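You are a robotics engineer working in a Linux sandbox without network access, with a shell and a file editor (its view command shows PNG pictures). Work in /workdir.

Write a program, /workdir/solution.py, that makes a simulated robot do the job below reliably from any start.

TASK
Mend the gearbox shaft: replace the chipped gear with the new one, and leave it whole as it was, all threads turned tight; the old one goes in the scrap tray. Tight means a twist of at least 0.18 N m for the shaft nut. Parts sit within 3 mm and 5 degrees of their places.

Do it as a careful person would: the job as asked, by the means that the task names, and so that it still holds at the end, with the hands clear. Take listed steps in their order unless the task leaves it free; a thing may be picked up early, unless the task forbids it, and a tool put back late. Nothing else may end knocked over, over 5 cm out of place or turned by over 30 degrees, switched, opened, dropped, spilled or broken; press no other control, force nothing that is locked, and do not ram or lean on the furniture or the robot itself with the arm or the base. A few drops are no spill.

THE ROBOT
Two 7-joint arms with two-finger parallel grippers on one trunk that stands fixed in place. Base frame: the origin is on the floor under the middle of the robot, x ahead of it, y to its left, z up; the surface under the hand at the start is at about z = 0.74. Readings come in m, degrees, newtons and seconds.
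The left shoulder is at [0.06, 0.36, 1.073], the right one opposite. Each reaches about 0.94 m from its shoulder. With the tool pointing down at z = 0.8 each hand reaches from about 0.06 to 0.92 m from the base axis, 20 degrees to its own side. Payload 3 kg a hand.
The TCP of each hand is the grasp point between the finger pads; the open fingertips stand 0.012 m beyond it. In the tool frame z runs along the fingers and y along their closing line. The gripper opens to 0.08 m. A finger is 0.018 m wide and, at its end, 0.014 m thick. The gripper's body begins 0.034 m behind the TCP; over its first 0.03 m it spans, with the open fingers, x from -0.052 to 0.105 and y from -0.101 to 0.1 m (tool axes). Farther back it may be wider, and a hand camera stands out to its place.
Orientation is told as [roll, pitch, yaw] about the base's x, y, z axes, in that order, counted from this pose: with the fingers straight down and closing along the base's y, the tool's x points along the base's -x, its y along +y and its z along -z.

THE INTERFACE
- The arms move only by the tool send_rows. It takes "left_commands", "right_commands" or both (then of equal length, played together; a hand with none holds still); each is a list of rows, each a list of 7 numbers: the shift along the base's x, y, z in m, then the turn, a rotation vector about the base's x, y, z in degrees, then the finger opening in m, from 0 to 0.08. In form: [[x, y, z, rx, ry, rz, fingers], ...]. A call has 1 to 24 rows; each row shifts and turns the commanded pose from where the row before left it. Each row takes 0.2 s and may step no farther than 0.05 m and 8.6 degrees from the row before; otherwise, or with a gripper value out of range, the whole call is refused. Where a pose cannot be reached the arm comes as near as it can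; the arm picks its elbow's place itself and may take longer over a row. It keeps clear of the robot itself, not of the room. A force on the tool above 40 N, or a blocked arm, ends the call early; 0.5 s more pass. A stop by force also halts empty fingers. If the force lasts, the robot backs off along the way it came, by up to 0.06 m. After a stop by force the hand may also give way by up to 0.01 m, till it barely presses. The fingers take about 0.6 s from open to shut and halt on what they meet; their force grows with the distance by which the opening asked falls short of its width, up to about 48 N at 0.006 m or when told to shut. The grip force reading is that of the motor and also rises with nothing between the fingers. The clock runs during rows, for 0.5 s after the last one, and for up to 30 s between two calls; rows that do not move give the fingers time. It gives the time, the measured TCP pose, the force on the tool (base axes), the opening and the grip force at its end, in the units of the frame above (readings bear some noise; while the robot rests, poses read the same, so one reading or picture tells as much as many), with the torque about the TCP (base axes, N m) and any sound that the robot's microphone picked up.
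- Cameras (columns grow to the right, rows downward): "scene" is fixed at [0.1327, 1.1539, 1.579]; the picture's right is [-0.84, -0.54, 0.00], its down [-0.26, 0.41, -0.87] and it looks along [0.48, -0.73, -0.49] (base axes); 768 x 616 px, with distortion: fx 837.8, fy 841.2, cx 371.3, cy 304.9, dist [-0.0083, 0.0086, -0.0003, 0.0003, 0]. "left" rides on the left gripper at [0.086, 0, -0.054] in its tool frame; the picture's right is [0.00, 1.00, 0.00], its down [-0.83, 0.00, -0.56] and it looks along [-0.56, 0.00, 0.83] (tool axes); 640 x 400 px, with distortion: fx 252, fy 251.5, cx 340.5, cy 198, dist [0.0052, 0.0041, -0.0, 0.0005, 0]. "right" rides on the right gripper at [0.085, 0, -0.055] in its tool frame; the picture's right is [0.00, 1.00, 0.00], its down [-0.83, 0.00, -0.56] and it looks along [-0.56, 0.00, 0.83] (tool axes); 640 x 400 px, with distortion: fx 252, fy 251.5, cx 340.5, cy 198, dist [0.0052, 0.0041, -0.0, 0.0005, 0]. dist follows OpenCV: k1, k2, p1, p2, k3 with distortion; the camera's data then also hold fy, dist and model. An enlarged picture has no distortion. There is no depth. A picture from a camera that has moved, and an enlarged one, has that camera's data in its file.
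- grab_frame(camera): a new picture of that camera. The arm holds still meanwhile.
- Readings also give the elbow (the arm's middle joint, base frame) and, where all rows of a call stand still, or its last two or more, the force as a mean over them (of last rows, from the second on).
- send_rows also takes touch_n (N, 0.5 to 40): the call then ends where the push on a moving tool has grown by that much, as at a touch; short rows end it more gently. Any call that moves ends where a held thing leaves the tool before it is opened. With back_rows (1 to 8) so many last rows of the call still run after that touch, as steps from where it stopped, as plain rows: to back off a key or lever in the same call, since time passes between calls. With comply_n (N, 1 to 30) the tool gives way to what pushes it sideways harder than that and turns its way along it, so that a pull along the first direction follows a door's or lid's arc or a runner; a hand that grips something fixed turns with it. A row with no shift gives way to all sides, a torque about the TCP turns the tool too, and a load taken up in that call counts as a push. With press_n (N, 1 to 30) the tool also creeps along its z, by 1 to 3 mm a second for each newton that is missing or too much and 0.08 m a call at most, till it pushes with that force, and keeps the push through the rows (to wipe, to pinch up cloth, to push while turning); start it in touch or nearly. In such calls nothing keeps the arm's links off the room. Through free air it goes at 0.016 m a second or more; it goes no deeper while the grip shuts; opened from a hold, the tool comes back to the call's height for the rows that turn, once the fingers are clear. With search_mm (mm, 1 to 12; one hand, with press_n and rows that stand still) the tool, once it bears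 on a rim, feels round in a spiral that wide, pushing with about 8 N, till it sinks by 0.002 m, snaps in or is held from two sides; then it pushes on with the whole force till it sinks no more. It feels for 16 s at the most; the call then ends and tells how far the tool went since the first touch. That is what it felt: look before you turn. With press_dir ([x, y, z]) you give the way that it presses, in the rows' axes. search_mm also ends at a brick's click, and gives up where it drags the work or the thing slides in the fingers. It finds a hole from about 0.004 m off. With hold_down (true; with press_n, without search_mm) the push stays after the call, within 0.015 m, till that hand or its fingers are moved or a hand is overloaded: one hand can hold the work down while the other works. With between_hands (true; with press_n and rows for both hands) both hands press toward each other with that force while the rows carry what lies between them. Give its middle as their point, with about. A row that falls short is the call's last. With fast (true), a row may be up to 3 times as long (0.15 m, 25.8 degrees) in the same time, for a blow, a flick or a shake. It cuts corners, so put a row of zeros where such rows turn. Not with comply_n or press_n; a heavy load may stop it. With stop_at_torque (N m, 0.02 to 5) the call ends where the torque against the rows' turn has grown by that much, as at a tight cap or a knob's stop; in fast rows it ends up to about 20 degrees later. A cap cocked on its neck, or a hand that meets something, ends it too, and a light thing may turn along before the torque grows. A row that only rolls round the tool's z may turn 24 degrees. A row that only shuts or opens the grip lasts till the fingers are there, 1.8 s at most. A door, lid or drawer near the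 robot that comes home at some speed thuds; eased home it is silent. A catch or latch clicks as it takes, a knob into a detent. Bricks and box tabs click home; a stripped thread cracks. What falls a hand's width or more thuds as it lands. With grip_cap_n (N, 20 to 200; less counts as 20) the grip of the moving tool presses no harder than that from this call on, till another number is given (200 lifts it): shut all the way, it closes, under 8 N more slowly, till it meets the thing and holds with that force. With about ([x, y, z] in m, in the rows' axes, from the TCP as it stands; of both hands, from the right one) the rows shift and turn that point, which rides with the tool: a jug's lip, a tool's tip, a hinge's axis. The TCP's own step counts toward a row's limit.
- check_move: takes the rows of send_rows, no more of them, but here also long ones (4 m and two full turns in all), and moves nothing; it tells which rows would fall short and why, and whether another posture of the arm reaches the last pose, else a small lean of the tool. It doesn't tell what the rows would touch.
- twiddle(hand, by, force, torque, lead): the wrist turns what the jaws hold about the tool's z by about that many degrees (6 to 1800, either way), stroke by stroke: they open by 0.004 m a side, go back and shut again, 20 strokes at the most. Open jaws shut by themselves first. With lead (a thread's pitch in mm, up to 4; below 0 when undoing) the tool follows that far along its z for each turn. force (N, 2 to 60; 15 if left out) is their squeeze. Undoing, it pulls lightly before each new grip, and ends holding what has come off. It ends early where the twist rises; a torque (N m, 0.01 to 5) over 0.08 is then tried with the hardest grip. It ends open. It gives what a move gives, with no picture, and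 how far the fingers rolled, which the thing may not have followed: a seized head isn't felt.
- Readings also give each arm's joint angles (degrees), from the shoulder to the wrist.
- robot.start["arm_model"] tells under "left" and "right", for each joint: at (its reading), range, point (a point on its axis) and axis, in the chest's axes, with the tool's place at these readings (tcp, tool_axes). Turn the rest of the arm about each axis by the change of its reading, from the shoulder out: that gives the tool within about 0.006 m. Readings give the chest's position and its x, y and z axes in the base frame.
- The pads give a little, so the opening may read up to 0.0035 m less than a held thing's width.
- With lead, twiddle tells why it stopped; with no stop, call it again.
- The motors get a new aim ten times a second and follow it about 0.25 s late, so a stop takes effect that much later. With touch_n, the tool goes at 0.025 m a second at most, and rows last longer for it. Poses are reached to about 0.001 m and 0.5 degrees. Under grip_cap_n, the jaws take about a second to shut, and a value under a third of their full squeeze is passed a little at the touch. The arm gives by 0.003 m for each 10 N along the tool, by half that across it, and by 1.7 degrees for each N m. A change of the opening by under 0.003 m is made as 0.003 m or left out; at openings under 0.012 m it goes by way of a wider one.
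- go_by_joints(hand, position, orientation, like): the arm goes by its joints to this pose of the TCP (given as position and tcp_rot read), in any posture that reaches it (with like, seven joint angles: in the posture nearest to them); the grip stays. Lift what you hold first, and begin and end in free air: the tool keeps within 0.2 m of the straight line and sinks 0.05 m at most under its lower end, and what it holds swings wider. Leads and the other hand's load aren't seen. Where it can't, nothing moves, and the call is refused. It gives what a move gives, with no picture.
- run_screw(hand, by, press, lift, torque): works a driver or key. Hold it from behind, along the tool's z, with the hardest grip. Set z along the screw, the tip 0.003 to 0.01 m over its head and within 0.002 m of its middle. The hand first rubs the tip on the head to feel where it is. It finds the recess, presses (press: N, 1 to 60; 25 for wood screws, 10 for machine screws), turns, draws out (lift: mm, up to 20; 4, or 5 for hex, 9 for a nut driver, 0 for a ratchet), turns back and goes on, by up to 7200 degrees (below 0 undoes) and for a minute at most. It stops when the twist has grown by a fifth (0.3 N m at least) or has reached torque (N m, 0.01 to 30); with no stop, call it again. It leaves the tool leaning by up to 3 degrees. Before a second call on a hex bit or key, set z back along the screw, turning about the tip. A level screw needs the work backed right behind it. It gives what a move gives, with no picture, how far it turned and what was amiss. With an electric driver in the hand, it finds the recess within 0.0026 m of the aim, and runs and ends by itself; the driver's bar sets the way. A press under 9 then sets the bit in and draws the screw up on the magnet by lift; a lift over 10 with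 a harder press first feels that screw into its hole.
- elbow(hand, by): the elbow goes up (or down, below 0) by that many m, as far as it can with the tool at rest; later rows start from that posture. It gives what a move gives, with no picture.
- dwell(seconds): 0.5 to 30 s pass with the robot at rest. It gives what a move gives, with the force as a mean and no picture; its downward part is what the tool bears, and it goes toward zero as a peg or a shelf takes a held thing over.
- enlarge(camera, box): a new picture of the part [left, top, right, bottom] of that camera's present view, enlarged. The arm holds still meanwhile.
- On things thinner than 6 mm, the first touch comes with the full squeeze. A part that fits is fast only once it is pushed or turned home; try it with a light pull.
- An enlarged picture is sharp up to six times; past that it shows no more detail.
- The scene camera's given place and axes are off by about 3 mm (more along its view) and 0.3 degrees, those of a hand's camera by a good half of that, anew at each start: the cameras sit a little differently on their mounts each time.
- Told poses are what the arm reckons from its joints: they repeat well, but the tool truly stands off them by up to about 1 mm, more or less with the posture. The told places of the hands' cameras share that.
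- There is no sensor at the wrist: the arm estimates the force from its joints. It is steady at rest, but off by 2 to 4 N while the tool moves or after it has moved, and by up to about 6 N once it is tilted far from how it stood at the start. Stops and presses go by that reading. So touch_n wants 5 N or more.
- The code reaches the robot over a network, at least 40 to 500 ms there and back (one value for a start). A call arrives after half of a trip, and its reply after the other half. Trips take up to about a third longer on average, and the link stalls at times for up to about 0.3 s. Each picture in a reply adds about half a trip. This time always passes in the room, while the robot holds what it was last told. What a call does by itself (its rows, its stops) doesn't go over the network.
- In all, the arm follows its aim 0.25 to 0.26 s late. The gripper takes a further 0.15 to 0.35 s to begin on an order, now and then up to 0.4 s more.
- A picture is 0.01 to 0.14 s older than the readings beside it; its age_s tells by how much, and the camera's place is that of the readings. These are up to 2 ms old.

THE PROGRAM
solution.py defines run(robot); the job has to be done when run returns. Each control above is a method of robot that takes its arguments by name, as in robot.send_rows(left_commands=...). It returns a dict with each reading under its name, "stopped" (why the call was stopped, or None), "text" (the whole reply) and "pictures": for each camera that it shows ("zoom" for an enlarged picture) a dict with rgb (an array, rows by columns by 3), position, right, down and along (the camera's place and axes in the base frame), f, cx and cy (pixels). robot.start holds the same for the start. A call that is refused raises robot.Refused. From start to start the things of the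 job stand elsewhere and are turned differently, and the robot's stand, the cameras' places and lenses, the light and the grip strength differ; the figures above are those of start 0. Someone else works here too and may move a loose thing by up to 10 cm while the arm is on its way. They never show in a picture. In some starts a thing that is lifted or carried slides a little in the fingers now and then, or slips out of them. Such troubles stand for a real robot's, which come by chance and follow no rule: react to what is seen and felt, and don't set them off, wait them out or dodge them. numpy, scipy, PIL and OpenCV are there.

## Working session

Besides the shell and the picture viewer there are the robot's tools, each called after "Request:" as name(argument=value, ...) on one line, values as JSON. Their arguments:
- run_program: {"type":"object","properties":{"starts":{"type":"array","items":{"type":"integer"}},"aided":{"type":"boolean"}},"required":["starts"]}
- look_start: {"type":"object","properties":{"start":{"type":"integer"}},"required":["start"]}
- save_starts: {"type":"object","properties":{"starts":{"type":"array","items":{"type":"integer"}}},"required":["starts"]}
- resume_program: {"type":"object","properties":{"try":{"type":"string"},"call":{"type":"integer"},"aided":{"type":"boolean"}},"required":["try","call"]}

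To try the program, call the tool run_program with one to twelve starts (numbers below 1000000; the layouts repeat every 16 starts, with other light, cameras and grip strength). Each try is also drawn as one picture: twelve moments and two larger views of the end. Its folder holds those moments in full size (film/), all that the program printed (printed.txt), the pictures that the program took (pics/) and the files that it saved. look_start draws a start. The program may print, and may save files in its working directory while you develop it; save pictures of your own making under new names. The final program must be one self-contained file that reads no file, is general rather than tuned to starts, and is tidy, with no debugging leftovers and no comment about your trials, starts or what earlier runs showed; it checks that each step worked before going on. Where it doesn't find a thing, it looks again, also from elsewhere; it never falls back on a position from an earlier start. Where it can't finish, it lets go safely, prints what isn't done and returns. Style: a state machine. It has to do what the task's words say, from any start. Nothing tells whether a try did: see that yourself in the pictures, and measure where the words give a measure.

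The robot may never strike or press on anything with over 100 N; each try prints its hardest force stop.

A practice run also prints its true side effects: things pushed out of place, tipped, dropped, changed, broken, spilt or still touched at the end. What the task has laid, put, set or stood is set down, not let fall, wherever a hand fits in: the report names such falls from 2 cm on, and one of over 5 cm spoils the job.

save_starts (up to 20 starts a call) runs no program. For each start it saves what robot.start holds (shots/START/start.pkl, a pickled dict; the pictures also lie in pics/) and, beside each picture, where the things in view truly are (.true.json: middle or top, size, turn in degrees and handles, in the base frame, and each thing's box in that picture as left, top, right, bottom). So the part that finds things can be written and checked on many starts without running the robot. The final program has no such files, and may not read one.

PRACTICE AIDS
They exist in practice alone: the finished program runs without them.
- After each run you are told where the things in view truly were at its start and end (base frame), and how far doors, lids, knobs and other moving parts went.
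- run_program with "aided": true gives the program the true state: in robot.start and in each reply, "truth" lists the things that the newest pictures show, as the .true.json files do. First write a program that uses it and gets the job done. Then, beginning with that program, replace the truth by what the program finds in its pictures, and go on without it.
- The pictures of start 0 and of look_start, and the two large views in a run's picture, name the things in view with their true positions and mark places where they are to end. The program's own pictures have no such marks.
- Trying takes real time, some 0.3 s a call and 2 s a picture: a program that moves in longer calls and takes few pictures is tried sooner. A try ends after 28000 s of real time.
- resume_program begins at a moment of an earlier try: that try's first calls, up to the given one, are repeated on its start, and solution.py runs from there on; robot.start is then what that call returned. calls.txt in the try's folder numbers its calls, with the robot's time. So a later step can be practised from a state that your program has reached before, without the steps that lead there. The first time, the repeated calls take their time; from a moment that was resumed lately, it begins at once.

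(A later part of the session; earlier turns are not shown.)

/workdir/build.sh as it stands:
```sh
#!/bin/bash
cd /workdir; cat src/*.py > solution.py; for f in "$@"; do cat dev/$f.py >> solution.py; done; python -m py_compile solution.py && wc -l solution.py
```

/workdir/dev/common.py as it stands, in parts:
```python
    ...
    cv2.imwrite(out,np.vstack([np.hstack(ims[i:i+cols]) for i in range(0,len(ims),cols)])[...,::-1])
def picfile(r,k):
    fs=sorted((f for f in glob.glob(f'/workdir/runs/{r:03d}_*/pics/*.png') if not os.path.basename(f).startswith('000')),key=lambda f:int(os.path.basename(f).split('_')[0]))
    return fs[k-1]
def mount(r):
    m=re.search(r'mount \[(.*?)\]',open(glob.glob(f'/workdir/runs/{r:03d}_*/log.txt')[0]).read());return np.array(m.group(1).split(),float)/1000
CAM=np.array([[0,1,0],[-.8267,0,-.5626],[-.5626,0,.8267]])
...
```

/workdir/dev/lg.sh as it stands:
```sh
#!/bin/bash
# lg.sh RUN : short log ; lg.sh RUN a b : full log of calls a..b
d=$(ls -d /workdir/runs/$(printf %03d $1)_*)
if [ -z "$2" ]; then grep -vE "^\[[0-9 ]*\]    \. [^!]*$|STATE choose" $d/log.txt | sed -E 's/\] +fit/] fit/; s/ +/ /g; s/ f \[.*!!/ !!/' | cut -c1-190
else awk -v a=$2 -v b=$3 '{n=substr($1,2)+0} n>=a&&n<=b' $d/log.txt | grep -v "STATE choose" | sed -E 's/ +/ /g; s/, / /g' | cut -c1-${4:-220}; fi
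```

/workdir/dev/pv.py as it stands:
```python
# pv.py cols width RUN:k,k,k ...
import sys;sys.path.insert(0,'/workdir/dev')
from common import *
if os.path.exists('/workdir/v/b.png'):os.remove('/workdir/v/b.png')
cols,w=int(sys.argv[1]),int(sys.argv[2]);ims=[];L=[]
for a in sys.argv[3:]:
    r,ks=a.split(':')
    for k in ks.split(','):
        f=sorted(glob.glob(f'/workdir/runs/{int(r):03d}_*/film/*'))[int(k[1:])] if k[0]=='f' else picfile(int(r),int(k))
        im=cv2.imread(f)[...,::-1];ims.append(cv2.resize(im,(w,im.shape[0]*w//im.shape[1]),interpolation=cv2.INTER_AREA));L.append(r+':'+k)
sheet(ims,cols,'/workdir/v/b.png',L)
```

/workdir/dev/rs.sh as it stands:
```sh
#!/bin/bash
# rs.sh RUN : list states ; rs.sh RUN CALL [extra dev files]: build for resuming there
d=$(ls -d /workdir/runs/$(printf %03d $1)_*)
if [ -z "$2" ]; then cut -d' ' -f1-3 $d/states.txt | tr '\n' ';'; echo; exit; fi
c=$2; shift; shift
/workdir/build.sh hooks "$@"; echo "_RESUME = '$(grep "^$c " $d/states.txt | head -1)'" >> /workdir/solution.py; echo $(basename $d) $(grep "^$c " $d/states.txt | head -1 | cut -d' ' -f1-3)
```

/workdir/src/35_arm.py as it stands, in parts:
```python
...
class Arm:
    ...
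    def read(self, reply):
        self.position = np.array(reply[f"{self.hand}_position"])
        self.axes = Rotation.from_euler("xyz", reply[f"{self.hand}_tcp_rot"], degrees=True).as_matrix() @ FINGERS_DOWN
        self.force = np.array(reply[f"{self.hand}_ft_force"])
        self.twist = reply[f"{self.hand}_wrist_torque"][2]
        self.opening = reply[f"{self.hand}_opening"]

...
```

Request:
run_program(starts=[0,9], aided=true)

```text
start 0: the program ran to its end; ended at 454 s after 269 calls; force stops 0; side effects: none; picture: runs/018_start0/film.png
truly, at the start (base frame, m): large gear middle [0.77, 0.17, 0.778], turned -90.0 degrees; synchro hub middle [0.77, 0.17, 0.795], turned -90.0 degrees; brass synchro ring middle [0.77, 0.17, 0.805], turned -90.0 degrees; new gear middle [0.766, 0.011, 0.751], turned -121.0 degrees; black spacer middle [0.77, 0.17, 0.831], turned -90.0 degrees; small gear middle [0.77, 0.17, 0.849], turned -90.0 degrees; synchro hub middle [0.77, 0.17, 0.866], turned -90.0 degrees; ball bearing middle [0.77, 0.17, 0.88], turned -90.0 degrees; shaft nut middle [0.77, 0.17, 0.895], turned -90.0 degrees; chipped gear middle [0.77, 0.17, 0.813], turned -90.0 degrees; scrap tray top [0.82, -0.13, 0.744], turned -90.0 degrees; scrap tray middle [0.82, -0.13, 0.755], turned -90.0 degrees
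truly, at the end (base frame, m): large gear middle [0.77, 0.17, 0.778], turned -90.0 degrees; brass synchro ring middle [0.77, 0.17, 0.785], turned -90.0 degrees; synchro hub middle [0.77, 0.17, 0.795], turned -90.0 degrees; brass synchro ring middle [0.77, 0.17, 0.805], turned -90.0 degrees; new gear middle [0.766, 0.011, 0.751], turned -121.0 degrees; black spacer middle [0.762, 0.332, 0.762], turned -50.0 degrees; small gear middle [0.77, 0.504, 0.751], turned -64.0 degrees; brass synchro ring middle [0.77, 0.504, 0.758], turned -64.0 degrees; synchro hub middle [0.71, 0.415, 0.749], turned -68.0 degrees; ball bearing middle [0.77, 0.324, 0.747], turned -76.0 degrees; shaft nut middle [0.667, 0.279, 0.746], turned 33.0 degrees; chipped gear middle [0.77, 0.17, 0.813], turned -93.0 degrees; scrap tray top [0.82, -0.13, 0.744], turned -90.0 degrees; top left locker door middle [0.804, -0.651, 1.357], turned to 0.0 degrees (shut 0.0, open 105.0)
truly, parts that move: top left locker door turns from 0 (shut) to 105 (open) degrees: 0 at the start, 0 to 0 on the way, 0 at the end
pull_off: the ball bearing is not in the fingers
park: the arm did not get there
pull_off: the spacer is not in the fingers
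pull_off: the spacer is not in the fingers
pull_off: the spacer is not in the fingers
pull_off: the spacer is not in the fingers
pull_off: the spacer is not in the fingers
pull_off: the spacer is not in the fingers
pull_off: the spacer is not in the fingers
pull_off: the spacer is not in the fingers
pull_off: the spacer is not in the fingers
pull_off: the spacer is not in the fingers
pull_off: the spacer is not in the fingers
pull_off: the spacer is not in the fingers
pull_off: the spacer is not in the fingers
Not done: the shaft nut is not in its place; the ball bearing is not in its place; the synchro hub is not in its place; the small gear is not in its place; the spacer is not in its place; the new gear is not in its place; the chipped gear is not in the scrap tray; the nut has not been tightened
calls 269 sim 454 real 474

start 9: the program ran to its end; ended at 541 s after 335 calls; force stops 0; side effects: none; picture: runs/018_start9/film.png
truly, at the start (base frame, m): large gear middle [0.77, -0.03, 0.778], turned -90.0 degrees; brass synchro ring middle [0.77, -0.03, 0.785], turned -90.0 degrees; synchro hub middle [0.77, -0.03, 0.795], turned -90.0 degrees; brass synchro ring middle [0.77, -0.03, 0.805], turned -90.0 degrees; new gear middle [0.858, -0.064, 0.751], turned -120.0 degrees; black spacer middle [0.77, -0.03, 0.831], turned -90.0 degrees; small gear middle [0.77, -0.03, 0.849], turned -90.0 degrees; brass synchro ring middle [0.77, -0.03, 0.856], turned -90.0 degrees; synchro hub middle [0.77, -0.03, 0.866], turned -90.0 degrees; ball bearing middle [0.77, -0.03, 0.88], turned -90.0 degrees; shaft nut middle [0.77, -0.03, 0.895], turned -90.0 degrees; chipped gear middle [0.77, -0.03, 0.813], turned -90.0 degrees; scrap tray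 top [0.655, -0.175, 0.744], turned -115.0 degrees; scrap tray middle [0.655, -0.175, 0.755], turned -115.0 degrees
truly, at the end (base frame, m): large gear middle [0.77, -0.03, 0.778], turned -90.0 degrees; brass synchro ring middle [0.77, -0.03, 0.785], turned -90.0 degrees; synchro hub middle [0.77, -0.03, 0.795], turned -90.0 degrees; brass synchro ring middle [0.77, -0.03, 0.805], turned -90.0 degrees; new gear middle [0.852, -0.125, 0.751], turned -104.0 degrees; black spacer middle [0.77, -0.03, 0.808], turned -89.0 degrees; small gear middle [0.77, -0.03, 0.827], turned -102.0 degrees; brass synchro ring middle [0.771, -0.03, 0.833], turned -103.0 degrees; synchro hub middle [0.8, -0.29, 0.749], turned -109.0 degrees; ball bearing middle [0.905, -0.245, 0.747], turned -107.0 degrees; shaft nut middle [0.828, -0.17, 0.746], turned -86.0 degrees; chipped gear middle [0.652, -0.175, 0.755], turned -88.0 degrees; scrap tray top [0.655, -0.175, 0.744], turned -115.0 degrees
drag: the fingertip missed the bore of the new gear
pull_off: the spacer is not in the fingers
slide_on: the small gear is not seen on the shaft
pull_off: the small gear is not in the fingers
pull_off: the small gear is not in the fingers
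pull_off: the small gear is not in the fingers
pull_off: the small gear is not in the fingers
pull_off: the small gear is not in the fingers
pull_off: the small gear is not in the fingers
pull_off: the small gear is not in the fingers
pull_off: the small gear is not in the fingers
pull_off: the small gear is not in the fingers
pull_off: the small gear is not in the fingers
pull_off: the small gear is not in the fingers
pull_off: the small gear is not in the fingers
Not done: the shaft nut is not in its place; the ball bearing is not in its place; the synchro hub is not in its place; the small gear is not in its place; the nut has not been tightened
calls 335 sim 541 real 455
```

```bash
cd /workdir; 
# let the dev tools take RUN or RUN.START
python - <<'E'
import re
p='/workdir/dev/common.py';s=open(p).read()
s=s.replace("def picfile(r,k):","def rdir(r):\n    a,_,b=str(r).partition('.');return sorted(glob.glob(f'/workdir/runs/{int(a):03d}_start{b or \"*\"}'))[0]\ndef picfile(r,k):")
s=s.replace("glob.glob(f'/workdir/runs/{r:03d}_*/pics/*.png')","glob.glob(rdir(r)+'/pics/*.png')").replace("glob.glob(f'/workdir/runs/{r:03d}_*/log.txt')[0]","rdir(r)+'/log.txt'")
open(p,'w').write(s)
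p='/workdir/dev/pv.py';s=open(p).read()
s=s.replace("glob.glob(f'/workdir/runs/{int(r):03d}_*/film/*')","glob.glob(rdir(r)+'/film/*')").replace("picfile(int(r),","picfile(r,")
open(p,'w').write(s)
for p in ('/workdir/dev/lg.sh','/workdir/dev/rs.sh'):
    s=open(p).read()
    s=s.replace('d=$(ls -d /workdir/runs/$(printf %03d $1)_*)','IFS=. read a b <<< "$1"; d=$(ls -d /workdir/runs/$(printf %03d $a)_start${b:-*} | head -1)')
    open(p,'w').write(s)
E
dev/lg.sh 18.0 | head -75
```

```text
[0 0] STATE survey 
[9 19] fit #3 ball bearing [0.7738 0.1694 0.8819] moved [13.8 -0.6 -5.1] yaw 0.0 sup 1.00/1.00 ERR [ 3.8 -0.6 -5.1] yaw -90.0 tilt 0
[15 26] STATE sight 
[18 35] fit #7 ball bearing [0.7691 0.169 0.8831] moved [-4.7 -0.4 1.2] yaw 0.0 sup 0.62/0.62 ERR [-0.9 -1. -3.9] yaw -90.0 tilt 0
[20 38] fit #8 ball bearing [0.769 0.171 0.8831] moved [-4.8 1.6 1.2] yaw -0.0 sup 0.62/0.62 ERR [-1. 1. -3.9] yaw -90.0 tilt 0
[22 42] fit #9 ball bearing [0.7713 0.1715 0.8826] moved [-2.5 2.1 0.7] yaw 0.0 sup 0.64/0.64 ERR [ 1.3 1.5 -4.4] yaw -90.0 tilt 0
[24 44] fit #10 ball bearing [0.7736 0.171 0.8849] moved [-0.2 1.6 3. ] yaw 0.0 sup 0.95/0.95 ERR [ 3.6 1. -2.1] yaw -90.0 tilt 0
[24 44] shaft [0.7701 0.1702 0.8869] mount [-1.2437 0.982 -3.8018] left
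[24 44] STATE search new gear
[26 45] fit #11 new gear [0.8893 0.1712 0.7623] moved [119.2 1. -0. ] yaw 4.8 sup 0.16/0.09 ERR [123.3 160.2 0.3] yaw -121.0 tilt 0
[28 48] fit #12 new gear [0.7623 0.2169 0.7634] moved [-97.7 16.9 1.1] yaw 0.0 sup 0.10/0.09 ERR [ -3.7 205.9 1.4] yaw -121.0 tilt 0
[30 50] fit #13 new gear [0.7494 0.1247 0.7582] moved [ 89.4 -75.3 -4.1] yaw 1.6 sup 0.09/0.07 ERR [-16.6 113.7 -3.8] yaw -121.0 tilt 0
[32 54] fit #14 new gear [0.7658 0.0113 0.7628] moved [-94.2 11.3 0.5] yaw 0.0 sup 0.66/0.64 ERR [-0.2 0.3 0.8] yaw -121.0 tilt 0
[33 54] fit #15 new gear [0.7654 0.0109 0.7599] moved [-0.4 -0.4 -2.4] yaw -0.0 sup 0.86/0.82 ERR [-0.6 -0.1 -2.1] yaw -121.0 tilt 0
[33 54] STATE unscrew shaft nut
[35 58] fit #16 shaft nut [0.7708 0.1702 0.9015] moved [ 0.6 -0.1 0.5] yaw 29.9 sup 0.89/0.82 ERR [0.8 0.2 0.5] yaw -90.0 tilt 0
[83 144] STATE park shaft nut
[87 155] fit #17 shaft nut [0.6645 0.2801 0.7932] moved [-0.8 0.3 0.6] yaw 92.8 sup 0.78/0.70 ERR [0.5 0.1 0.2] yaw 33.0 tilt 0
[91 162] STATE pull_off ball bearing
[93 164] fit #18 ball bearing [0.7704 0.1696 0.8866] moved [ 0.3 -0.6 -0.4] yaw 0.0 sup 1.00/1.00 ERR [ 0.4 -0.4 -0.4] yaw -90.0 tilt 0
[96 170] SETBACK the ball bearing is not in the fingers
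[96 170] STATE recover ball bearing
[97 171] . l 11 d [ 0. 0. 51.7] 0.0 p [0.7658 0.1707 0.8873] !! stopped in row 3 (left hand): the force on the tool changed by as much as was asked; the commanded pose now lies on the row's 
[101 175] fit #19 ball bearing [0.7706 0.1701 0.8869] moved [ 0.4 -0.1 -0.1] yaw -0.0 sup 1.00/1.00 ERR [ 0.6 0.1 -0.1] yaw -90.0 tilt 0
[101 175] STATE pull_off ball bearing
[103 176] fit #20 ball bearing [0.7706 0.1701 0.8869] moved [ 0.4 -0.1 -0.1] yaw -0.0 sup 1.00/1.00 ERR [ 0.6 0.1 -0.1] yaw -90.0 tilt 0
[107 185] STATE park ball bearing
[110 189] fit #21 ball bearing [0.7697 0.325 0.7941] moved [-0.7 -0.2 -1.5] yaw 0.0 sup 1.00/1.00 ERR [0.7 1. 0.1] yaw -76.0 tilt 1
[114 196] STATE pull_off synchro hub
[116 197] fit #22 synchro hub [0.7707 0.17 0.8745] moved [ 0.6 -0.3 -0.5] yaw -0.0 sup 1.00/1.00 ERR [ 0.7 -0. -0.5] yaw -88.0 tilt 0
[120 206] STATE park synchro hub
[123 211] fit #23 synchro hub [0.71 0.4153 0.7975] moved [-0.3 -0. -0.9] yaw 0.0 sup 0.80/0.64 ERR [ 0. 0.3 -0.5] yaw -68.0 tilt 0
[127 218] STATE pull_off small gear
[129 220] fit #24 small gear [0.7704 0.1701 0.8591] moved [ 0.3 -0.1 -0.9] yaw -0.0 sup 0.93/0.86 ERR [ 0.4 0.1 -0.9] yaw -90.0 tilt 0
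[133 231] STATE park small gear
[136 236] fit #25 small gear [0.77 0.5048 0.8006] moved [-0.3 0.1 -2.9] yaw 0.0 sup 0.89/0.79 ERR [ 0. 0.8 -0.4] yaw -64.0 tilt 0
[140 243] STATE pull_off spacer
[142 245] fit #26 spacer [0.7704 0.1695 0.8386] moved [ 0.2 -0.7 0.6] yaw -0.0 sup 0.54/0.27 ERR [ 0.4 -0.5 0.6] yaw -90.0 tilt 0
[146 257] STATE park spacer
[147 260] . l 12 d [-89.7 392.5 0. ] 33.0 p [0.7509 0.3742 0.9419] !! heard: thud stopped in row 6 (left hand): the held thing left the tool; the commanded pose is now the measured one
[147 260] SETBACK the arm did not get there
[147 260] STATE recover spacer
[151 264] fit #27 spacer [0.7693 0.1699 0.8267] moved [ -0.9 -0.3 -11.3] yaw 0.0 sup 0.46/0.00 ERR [ 7.3 -162.1 57.7] yaw -50.0 tilt 0
[151 264] STATE pull_off spacer
[153 265] fit #28 spacer [0.7691 0.1702 0.8263] moved [ -1. 0. -11.7] yaw 0.0 sup 0.46/0.00 ERR [ 7.1 -161.8 57.3] yaw -50.0 tilt 0
[156 273] SETBACK the spacer is not in the fingers
[156 273] STATE recover spacer
[160 278] fit #29 spacer [0.7693 0.1702 0.8267] moved [ -0.9 0. -11.3] yaw 0.0 sup 0.46/0.00 ERR [ 7.3 -161.8 57.7] yaw -50.0 tilt 0
[160 278] STATE pull_off spacer
[162 279] fit #30 spacer [0.7693 0.1702 0.8269] moved [ -0.9 0. -11.1] yaw 0.0 sup 0.46/0.00 ERR [ 7.3 -161.8 57.9] yaw -50.0 tilt 0
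[165 287] SETBACK the spacer is not in the fingers
[165 287] STATE recover spacer
[169 292] fit #31 spacer [0.7691 0.1699 0.8278] moved [ -1.1 -0.3 -10.2] yaw 0.0 sup 0.45/0.00 ERR [ 7.1 -162.1 58.8] yaw -50.0 tilt 0
[169 292] STATE pull_off spacer
[171 293] fit #32 spacer [0.7692 0.17 0.8277] moved [ -1. -0.3 -10.3] yaw 0.0 sup 0.46/0.00 ERR [ 7.2 -162. 58.7] yaw -50.0 tilt 0
[174 301] SETBACK the spacer is not in the fingers
[174 301] STATE recover spacer
[178 307] fit #33 spacer [0.7695 0.1699 0.8281] moved [-0.7 -0.3 -9.9] yaw 0.0 sup 0.45/0.00 ERR [ 7.5 -162.1 59.1] yaw -50.0 tilt 0
[178 307] STATE pull_off spacer
[180 308] fit #34 spacer [0.7695 0.17 0.8279] moved [ -0.7 -0.2 -10.1] yaw 0.0 sup 0.46/0.00 ERR [ 7.5 -162. 58.9] yaw -50.0 tilt 0
[183 316] SETBACK the spacer is not in the fingers
[183 316] STATE recover spacer
[187 322] fit #35 spacer [0.7694 0.1702 0.8289] moved [-0.7 -0. -9.1] yaw 0.0 sup 0.45/0.00 ERR [ 7.4 -161.8 59.9] yaw -50.0 tilt 0
[187 322] STATE pull_off spacer
[189 323] fit #36 spacer [0.7694 0.1702 0.8289] moved [-0.7 -0. -9.1] yaw 0.0 sup 0.46/0.00 ERR [ 7.4 -161.8 59.9] yaw -50.0 tilt 0
[192 330] SETBACK the spacer is not in the fingers
[192 330] STATE recover spacer
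[196 336] fit #37 spacer [0.769 0.1706 0.8289] moved [-1.1 0.4 -9.1] yaw 0.1 sup 0.46/0.02 ERR [ 7. -161.4 59.9] yaw -50.0 tilt 0
[196 336] STATE pull_off spacer
[198 337] fit #38 spacer [0.769 0.1707 0.8287] moved [-1.1 0.4 -9.3] yaw 0.1 sup 0.46/0.00 ERR [ 7. -161.3 59.7] yaw -50.0 tilt 0
[201 345] SETBACK the spacer is not in the fingers
[201 345] STATE recover spacer
[205 350] fit #39 spacer [0.7686 0.1701 0.8297] moved [-1.5 -0.1 -8.3] yaw 0.0 sup 0.46/0.02 ERR [ 6.6 -161.9 60.7] yaw -50.0 tilt 0
[205 350] STATE pull_off spacer
[207 351] fit #40 spacer [0.7686 0.1701 0.8296] moved [-1.5 -0.2 -8.4] yaw 0.1 sup 0.46/0.02 ERR [ 6.6 -161.9 60.6] yaw -50.0 tilt 0
```

```bash
cd /workdir && dev/lg.sh 18.0 94 106 200; echo; dev/lg.sh 18.0 143 149 330; echo; dev/lg.sh 18.9 | awk '/STATE pull_off spacer/{p=1} p' | head -72
```

```text
[94 165] . l 1 d [17.9 -1.6 0. ] 0.0 p [0.7662 0.1702 0.9392] f [3.2 -0.4 -0.6] tz 0.01 o 0.0668 0.1 q [ 30 33 -19 111 -22 -4 -145]
[95 168] . l 11 d [ 0. 0. -50.1] 0.0 p [0.7666 0.171 0.8883] f [4.0 -1.1 -1.7] tz 0.18 o 0.0668 0.0 q [ 32 40 -21 110 -21 -10 -142]
[96 170] . l 2 d [ 0. 0. -1.6] 0.0 p [0.7657 0.1708 0.8872] f [-0.1 0.7 -1.5] tz 0.13 o 0.0574 47.7 q [ 32 40 -21 110 -22 -10 -142]
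[96 170] SETBACK the ball bearing is not in the fingers
[96 170] STATE recover ball bearing
[97 171] . l 11 d [ 0. 0. 51.7] 0.0 p [0.7658 0.1707 0.8873] f [-0.5 -0.5 -1.8] tz 0.14 o 0.0574 47.6 q [ 31 40 -21 110 -22 -9 -142] !! stopped in row 3 (left hand): the force on the tool changed by a
[98 172] . l 1 d [0. 0. 0.] 0.0 p [0.7666 0.1707 0.8874] f [4.6 -0.2 0.1] tz 0.03 o 0.0675 0.0 q [ 32 40 -22 110 -22 -10 -142]
[99 174] . l 6 d [ 0. 0. 52.7] 0.0 p [0.7664 0.1705 0.9394] f [3.4 0.1 -1.4] tz -0.07 o 0.0675 0.0 q [ 29 33 -19 111 -24 -4 -143]
[100 175] . l 1 d [-17.9 1.6 0. ] 0.0 p [0.7487 0.1722 0.9404] f [3.4 -0.8 -0.6] tz -0.01 o 0.0801 0.1 q [ 33 31 -22 115 -25 -6 -141]
[101 175] fit #19 ball bearing [0.7706 0.1701 0.8869] moved [ 0.4 -0.1 -0.1] yaw -0.0 sup 1.00/1.00 ERR [ 0.6 0.1 -0.1] yaw -90.0 tilt 0
[101 175] STATE pull_off ball bearing
[102 176] . l 1 d [0. 0. 0.] 0.0 p [0.7487 0.1722 0.9404] f [3.8 -0.8 -0.7] tz -0.03 o 0.0801 0.1 q [ 33 31 -22 115 -25 -6 -141]
[103 176] fit #20 ball bearing [0.7706 0.1701 0.8869] moved [ 0.4 -0.1 -0.1] yaw -0.0 sup 1.00/1.00 ERR [ 0.6 0.1 -0.1] yaw -90.0 tilt 0
[104 178] . l 1 d [17.9 -1.6 0. ] 0.0 p [0.7664 0.1707 0.9401] f [3.6 -0.6 -1.0] tz 0.07 o 0.0668 0.0 q [ 29 33 -19 111 -25 -4 -142]
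[105 180] . l 11 d [ 0. 0. -50.1] 0.0 p [0.7663 0.1707 0.8896] f [2.7 0.1 0.7] tz 0.03 o 0.0668 0.0 q [ 32 40 -22 110 -24 -10 -140]
[106 182] . l 1 d [0. 0. 0.] 0.0 p [0.767 0.1704 0.891 ] f [2.4 1.7 3.1] tz -0.03 o 0.0458 47.4 q [ 32 40 -22 110 -24 -9 -140]

[143 247] . l 1 d [17.9 -1.6 0. ] 0.0 p [0.7664 0.1703 0.942 ] f [2.6 0.4 -2.0] tz -0.05 o 0.0518 0.0 q [ 30 32 -19 111 -24 -4 -143]
[144 251] . l 20 d [ 0. 0. -99.1] 0.0 p [0.7661 0.17 0.8414] f [2.6 -0.1 -0.5] tz 0.19 o 0.0518 0.0 q [ 33 47 -24 107 -22 -14 -138]
[145 253] . l 1 d [0. 0. 0.] 0.0 p [0.7661 0.1701 0.8415] f [2.6 -0.5 -0.5] tz 0.21 o 0.0308 47.8 q [ 33 47 -24 107 -22 -14 -138]
[146 257] . l 20 d [ 0. 0. 99.1] 0.0 p [0.7664 0.1696 0.9413] f [3.0 0.3 -1.8] tz 0.05 o 0.0308 47.9 q [ 29 32 -18 111 -27 -4 -140]
[146 257] STATE park spacer
[147 260] . l 12 d [-89.7 392.5 0. ] 33.0 p [0.7509 0.3742 0.9419] f [2.0 0.9 -1.7] tz -0.05 o 0.0 36.6 q [ 20 28 -27 120 -30 -8 -136] !! heard: thud stopped in row 6 (left hand): the held thing left the tool; the commanded pose is now the measured one
[147 260] SETBACK the arm did not get there
[147 260] STATE recover spacer
[148 261] . l 1 d [0. 0. 0.] 0.0 p [0.7513 0.3742 0.9418] f [3.1 0.7 -2.0] tz -0.08 o 0.0525 0.1 q [ 20 28 -27 119 -30 -8 -136]
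[149 262] . l 1 d [ 0. 0. -1.9] 0.0 p [0.7515 0.374 0.9398] f [1.9 0.9 -1.1] tz 0.08 o 0.0525 0.0 q [ 20 29 -27 119 -30 -9 -136]

[123 223] STATE pull_off spacer
[125 226] fit #21 spacer [ 0.7668 -0.0307 0.8369] moved [-3. -1.1 -1.1] yaw 0.1 sup 0.36/0.09 ERR [-3.2 -0.7 -1.1] yaw -90.0 tilt 0
[129 239] STATE park spacer
[132 244] fit #22 spacer [ 0.7402 -0.3797 0.7917] moved [ 0.2 -0.1 -4.1] yaw -0.0 sup 0.82/0.70 ERR [ 0.2 1.3 -0.3] yaw -117.0 tilt 0
[136 251] STATE pull_off chipped gear
[138 254] fit #23 chipped gear [ 0.7691 -0.0284 0.8238] moved [-0.7 1.2 0.1] yaw 3.2 sup 0.36/0.32 ERR [-0.9 1.6 -0.2] yaw -90.0 tilt 0
[142 268] STATE scrap chipped gear
[145 272] fit #24 chipped gear [0.6354 0.0411 0.8024] moved [ 0.3 0.1 -1.3] yaw 1.6 sup 0.86/0.71 ERR [0.4 1.1 0.4] yaw -80.0 tilt 0
[149 279] STATE fetch chipped gear
[152 284] fit #25 chipped gear [0.6337 0.0405 0.7618] moved [-1.3 0.5 -0.5] yaw 1.6 sup 0.76/0.71 ERR [-0.3 0.5 -0.2] yaw -80.0 tilt 0
[156 291] STATE scrap chipped gear
[159 295] fit #26 chipped gear [ 0.651 -0.1744 0.8046] moved [-0.9 -0.5 -2.7] yaw 8.0 sup 0.82/0.68 ERR [-0. 0.6 -0.4] yaw -88.0 tilt 0
[163 302] STATE fetch new gear
[163 302] STATE drag new gear
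[166 308] fit #27 new gear [ 0.8578 -0.0629 0.7614] moved [-0.6 0.4 -0.9] yaw 1.6 sup 0.91/0.82 ERR [-0.2 1.1 -0.6] yaw -120.0 tilt 0
[171 320] STATE fetch new gear
[171 320] STATE drag new gear
[174 324] fit #28 new gear [ 0.8507 -0.1239 0.7614] moved [-0.6 -0.1 -0.9] yaw 4.8 sup 0.93/0.86 ERR [-0.3 1.1 -0.6] yaw -105.0 tilt 0
[176 328] SETBACK the fingertip missed the bore of the new gear
[176 328] STATE recover new gear
[180 336] fit #29 new gear [ 0.7667 -0.0301 0.8233] moved [-3.1 -0.5 -0.4] yaw 8.0 sup 0.40/0.29 ERR [-85.3 94.9 61.3] yaw -104.0 tilt 0
[180 336] STATE fetch spacer
[183 342] fit #30 spacer [ 0.7386 -0.3794 0.7524] moved [-1.4 0.6 -1.6] yaw -4.9 sup 0.74/0.64 ERR [-0.4 0.6 -1.6] yaw -117.0 tilt 0
[187 349] STATE slide_on spacer
[190 353] fit #31 spacer [ 0.7694 -0.0287 0.9217] moved [-0.2 -0.2 -0.9] yaw -0.1 sup 0.77/0.62 ERR [-0.6 0.3 -1.3] yaw -90.0 tilt 0
[197 366] fit #32 spacer [ 0.7667 -0.0308 0.8401] moved [-3. -1.2 2.1] yaw -0.0 sup 0.41/0.14 ERR [-3.3 -0.8 25.1] yaw -89.0 tilt 0
[197 366] STATE pull_off spacer
[199 367] fit #33 spacer [ 0.7671 -0.0307 0.8422] moved [-2.6 -1.1 4.2] yaw 0.1 sup 0.40/0.11 ERR [-2.9 -0.7 27.2] yaw -89.0 tilt 0
[202 374] SETBACK the spacer is not in the fingers
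[202 374] STATE recover spacer
[206 380] fit #34 spacer [ 0.7699 -0.0293 0.8147] moved [ 0.1 0.3 -23.3] yaw -54.5 sup 0.41/0.07 ERR [-0.1 0.7 -0.3] yaw -89.0 tilt 0
[206 380] STATE fetch small gear
[209 386] fit #35 small gear [ 0.8738 -0.3645 0.7621] moved [-1.2 0.5 -0.1] yaw 0.1 sup 0.90/0.80 ERR [-0.2 1.5 0.1] yaw -115.0 tilt 0
[213 394] STATE slide_on small gear
[216 399] fit #36 small gear [ 0.7699 -0.0287 0.9278] moved [-0.3 -0.4 -4.6] yaw -0.0 sup 0.95/0.89 ERR [-0.1 0.3 -0.2] yaw -100.0 tilt 0
[222 410] fit #37 small gear [ 0.7648 -0.0341 0.8624] moved [-5. -4.4 2.4] yaw -0.0 sup 0.17/0.11 ERR [-5.2 -4.1 24.4] yaw -102.0 tilt 0
[222 410] SETBACK the small gear is not seen on the shaft
[222 410] STATE recover small gear
[226 414] fit #38 small gear [ 0.7713 -0.0287 0.9225] moved [ 1.5 0.9 62.5] yaw 0.0 sup 0.38/0.16 ERR [ 1.3 1.3 84.5] yaw -102.0 tilt 0
[226 414] STATE pull_off small gear
[228 415] fit #39 small gear [ 0.7713 -0.0287 0.9226] moved [ 1.5 0.9 62.6] yaw 0.0 sup 0.37/0.16 ERR [ 1.3 1.3 84.6] yaw -102.0 tilt 0
[231 420] SETBACK the small gear is not in the fingers
[231 420] STATE recover small gear
[235 424] fit #40 small gear [ 0.7714 -0.0289 0.9233] moved [ 1.6 0.8 63.3] yaw 0.0 sup 0.37/0.12 ERR [ 1.4 1.1 85.3] yaw -102.0 tilt 0
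[235 424] STATE pull_off small gear
[237 425] fit #41 small gear [ 0.7715 -0.0289 0.9225] moved [ 1.8 0.7 62.5] yaw 0.0 sup 0.37/0.16 ERR [ 1.5 1.1 84.5] yaw -102.0 tilt 0
[240 430] SETBACK the small gear is not in the fingers
[240 430] STATE recover small gear
[244 434] fit #42 small gear [ 0.7713 -0.029 0.922 ] moved [ 1.6 0.6 62. ] yaw -0.0 sup 0.38/0.16 ERR [ 1.3 1. 84. ] yaw -102.0 tilt 0
[244 434] STATE pull_off small gear
[246 435] fit #43 small gear [ 0.7713 -0.029 0.9219] moved [ 1.6 0.7 61.9] yaw -0.0 sup 0.36/0.16 ERR [ 1.3 1. 83.9] yaw -102.0 tilt 0
[249 440] SETBACK the small gear is not in the fingers
[249 440] STATE recover small gear
[253 444] fit #44 small gear [ 0.7714 -0.0288 0.9288] moved [ 1.6 0.8 68.8] yaw -0.0 sup 0.34/0.11 ERR [ 1.4 1.2 90.8] yaw -102.0 tilt 0
[253 444] STATE pull_off small gear
[255 446] fit #45 small gear [ 0.7714 -0.0287 0.9289] moved [ 1.6 0.9 68.9] yaw 0.0 sup 0.35/0.11 ERR [ 1.4 1.3 90.9] yaw -102.0 tilt 0
[258 450] SETBACK the small gear is not in the fingers
[258 450] STATE recover small gear
[262 455] fit #46 small gear [ 0.7713 -0.0288 0.9219] moved [ 1.6 0.8 61.9] yaw -0.0 sup 0.37/0.16 ERR [ 1.3 1.2 83.9] yaw -102.0 tilt 0
[262 455] STATE pull_off small gear
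[264 456] fit #47 small gear [ 0.7711 -0.0287 0.9223] moved [ 1.3 0.9 62.3] yaw 0.0 sup 0.38/0.16 ERR [ 1.1 1.3 84.3] yaw -102.0 tilt 0
[267 461] SETBACK the small gear is not in the fingers
[267 461] STATE recover small gear
[271 465] fit #48 small gear [ 0.7709 -0.0288 0.9223] moved [ 1.1 0.8 62.3] yaw -0.0 sup 0.37/0.16 ERR [ 0.9 1.2 84.3] yaw -102.0 tilt 0
[271 465] STATE pull_off small gear
[273 466] fit #49 small gear [ 0.7709 -0.0288 0.9222] moved [ 1.1 0.8 62.2] yaw -0.0 sup 0.36/0.16 ERR [ 0.9 1.2 84.2] yaw -102.0 tilt 0
[276 471] SETBACK the small gear is not in the fingers
[276 471] STATE recover small gear
[280 475] fit #50 small gear [ 0.7712 -0.0288 0.9226] moved [ 1.4 0.8 62.6] yaw -0.0 sup 0.37/0.14 ERR [ 1.2 1.2 84.6] yaw -102.0 tilt 0
[280 475] STATE pull_off small gear
[282 476] fit #51 small gear [ 0.7712 -0.0287 0.9225] moved [ 1.4 0.9 62.5] yaw -0.0 sup 0.36/0.16 ERR [ 1.2 1.3 84.5] yaw -102.0 tilt 0
[285 481] SETBACK the small gear is not in the fingers
```

```bash
cd /workdir && dev/lg.sh 18.9 164 177 170; dev/lg.sh 18.9 191 195 170; dev/lg.sh 18.9 217 220 170; dev/lg.sh 18.9 | grep -E "fit.*nut|shaft \["; python dev/pv.py 3 420 18.9:27,28,26
```

```text
[164 306] . r 7 d [214.8 65.3 0. ] -7.0 p [ 0.868 -0.1097 0.942 ] f [0.4 0.9 0.4] tz -0.04 o 0.08 0.1 q [ 0 63 36 52 -40 56 -159]
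[165 308] . r 6 d [ 0. 0. -129.] 0.0 p [ 0.8669 -0.1089 0.8121] f [-1.6 -0.9 0.6] tz 0.01 o 0.08 0.1 q [ 2 74 32 48 -42 47 -158]
[166 308] fit #27 new gear [ 0.8578 -0.0629 0.7614] moved [-0.6 0.4 -0.9] yaw 1.6 sup 0.91/0.82 ERR [-0.2 1.1 -0.6] yaw -120.0 tilt 0
[167 310] . r 1 d [-0.1 0.2 0. ] 0.0 p [ 0.8669 -0.109 0.8121] f [-1.6 -0.9 0.6] tz 0.02 o 0.08 0.0 q [ 2 74 32 48 -42 47 -158]
[168 313] . r 14 d [ 0. 0. -40.] 0.0 p [ 0.8676 -0.1088 0.7723] f [-0.9 0.8 0.4] tz 0.01 o 0.08 0.0 q [ 4 80 31 42 -42 46 -160]
[169 316] . r 14 d [ -7.4 -64.8 0. ] 0.0 p [ 0.86 -0.1738 0.7728] f [0.3 4.0 4.2] tz 0.0 o 0.08 0.0 q [ -6 73 33 59 -46 40 -158]
[170 317] . r 1 d [0.4 3.9 0. ] 0.0 p [ 0.8602 -0.1704 0.7719] f [1.1 -0.7 2.1] tz 0.09 o 0.08 0.1 q [ -6 74 33 58 -46 40 -158]
[171 320] . r 5 d [ 0. 0. 169.] 0.0 p [ 0.8602 -0.1696 0.9402] f [-0.7 -0.1 -0.1] tz -0.06 o 0.08 0.0 q [ -10 57 38 65 -40 51 -160]
[171 320] STATE fetch new gear
[171 320] STATE drag new gear
[172 322] . r 3 d [-9.1 -0.7 0. ] -14.0 p [ 0.8514 -0.171 0.9403] f [0.0 -0.4 1.1] tz 0.09 o 0.08 0.1 q [ -1 64 35 45 -34 72 -153]
[173 324] . r 6 d [ 0. 0. -129.3] 0.0 p [ 0.851 -0.1695 0.8107] f [-0.8 -0.5 0.1] tz -0.07 o 0.08 0.1 q [ 0 74 32 45 -36 62 -152]
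[174 324] fit #28 new gear [ 0.8507 -0.1239 0.7614] moved [-0.6 -0.1 -0.9] yaw 4.8 sup 0.93/0.86 ERR [-0.3 1.1 -0.6] yaw -105.0 tilt 0
[175 325] . r 1 d [ 0.1 -0.5 0. ] 0.0 p [ 0.8516 -0.1706 0.8105] f [-0.4 1.7 0.7] tz -0.12 o 0.08 0.1 q [ 0 74 32 45 -36 62 -152]
[176 328] . r 14 d [ 0. 0. -40.] 0.0 p [ 0.8524 -0.1699 0.7731] f [-2.3 -1.2 6.4] tz 0.21 o 0.08 0.0 q [ 2 80 31 40 -36 61 -154]
[176 328] SETBACK the fingertip missed the bore of the new gear
[176 328] STATE recover new gear
[177 330] . r 2 d [0. 0. 2.4] 0.0 p [ 0.8521 -0.1699 0.7733] f [0.2 0.6 3.4] tz 0.04 o 0.08 0.0 q [ 2 80 31 40 -36 61 -153]
[191 354] . r 1 d [0.2 0.2 0. ] 0.0 p [ 0.7659 -0.0298 0.9255] f [0.2 0.5 -0.1] tz 0.15 o 0.0301 47.2 q [ 6 42 19 92 -74 13 -112]
[192 359] . r 24 d [ 0. 0. -70.5] 0.0 p [ 0.7658 -0.0298 0.8559] f [1.4 0.4 -1.2] tz 0.01 o 0.0301 47.1 q [ 9 50 14 87 -85 10 -100]
[193 361] . r 6 d [ 0. 0. -17.6] 0.0 p [ 0.766 -0.0301 0.8381] f [0.7 0.9 0.8] tz -0.08 o 0.0301 46.8 q [ 10 52 13 85 -87 10 -97]
[194 362] . r 1 d [0. 0. 0.] 0.0 p [ 0.7659 -0.0302 0.8381] f [0.7 1.0 1.2] tz -0.05 o 0.0522 0.0 q [ 10 52 13 85 -87 10 -98]
[195 364] . r 7 d [ 0. 0. 102.2] 0.0 p [ 0.7661 -0.0296 0.9402] f [1.2 0.5 0.0] tz -0.05 o 0.0522 0.2 q [ 4 41 22 93 -72 15 -114]
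[217 400] . r 1 d [0.3 0.4 0. ] 0.0 p [ 0.7662 -0.0294 0.9271] f [0.9 0.0 -2.4] tz -0.02 o 0.0518 46.9 q [ 6 42 18 92 -73 13 -112]
[218 405] . r 24 d [ 0. 0. -70.6] 0.0 p [ 0.7665 -0.0299 0.8574] f [0.4 1.7 -0.9] tz -0.04 o 0.0515 46.2 q [ 9 50 14 87 -84 10 -101]
[219 406] . r 2 d [0. 0. 2.] 0.0 p [ 0.7668 -0.0295 0.8597] f [0.8 1.4 1.1] tz -0.11 o 0.0726 0.0 q [ 9 50 14 87 -84 10 -101]
[220 408] . r 6 d [ 0. 0. 82.6] 0.0 p [ 0.7663 -0.0292 0.9423] f [-0.6 0.6 0.8] tz -0.11 o 0.0726 0.0 q [ 4 41 21 93 -72 14 -115]
[24 43] shaft [ 0.7698 -0.0296 0.8867] mount [2.7937 0.2735 1.8508] right
[29 48] fit #13 shaft nut [ 0.77 -0.0295 0.9012] moved [0.3 0.1 0.2] yaw 30.1 sup 0.86/0.73 ERR [0. 0.5 0.2] yaw -90.0 tilt 0
[80 143] fit #14 shaft nut [ 0.8289 -0.1695 0.7928] moved [-0.5 0.4 -1. ] yaw 94.5 sup 0.72/0.68 ERR [-0.1 0.5 -0.2] yaw -85.0 tilt 0
```

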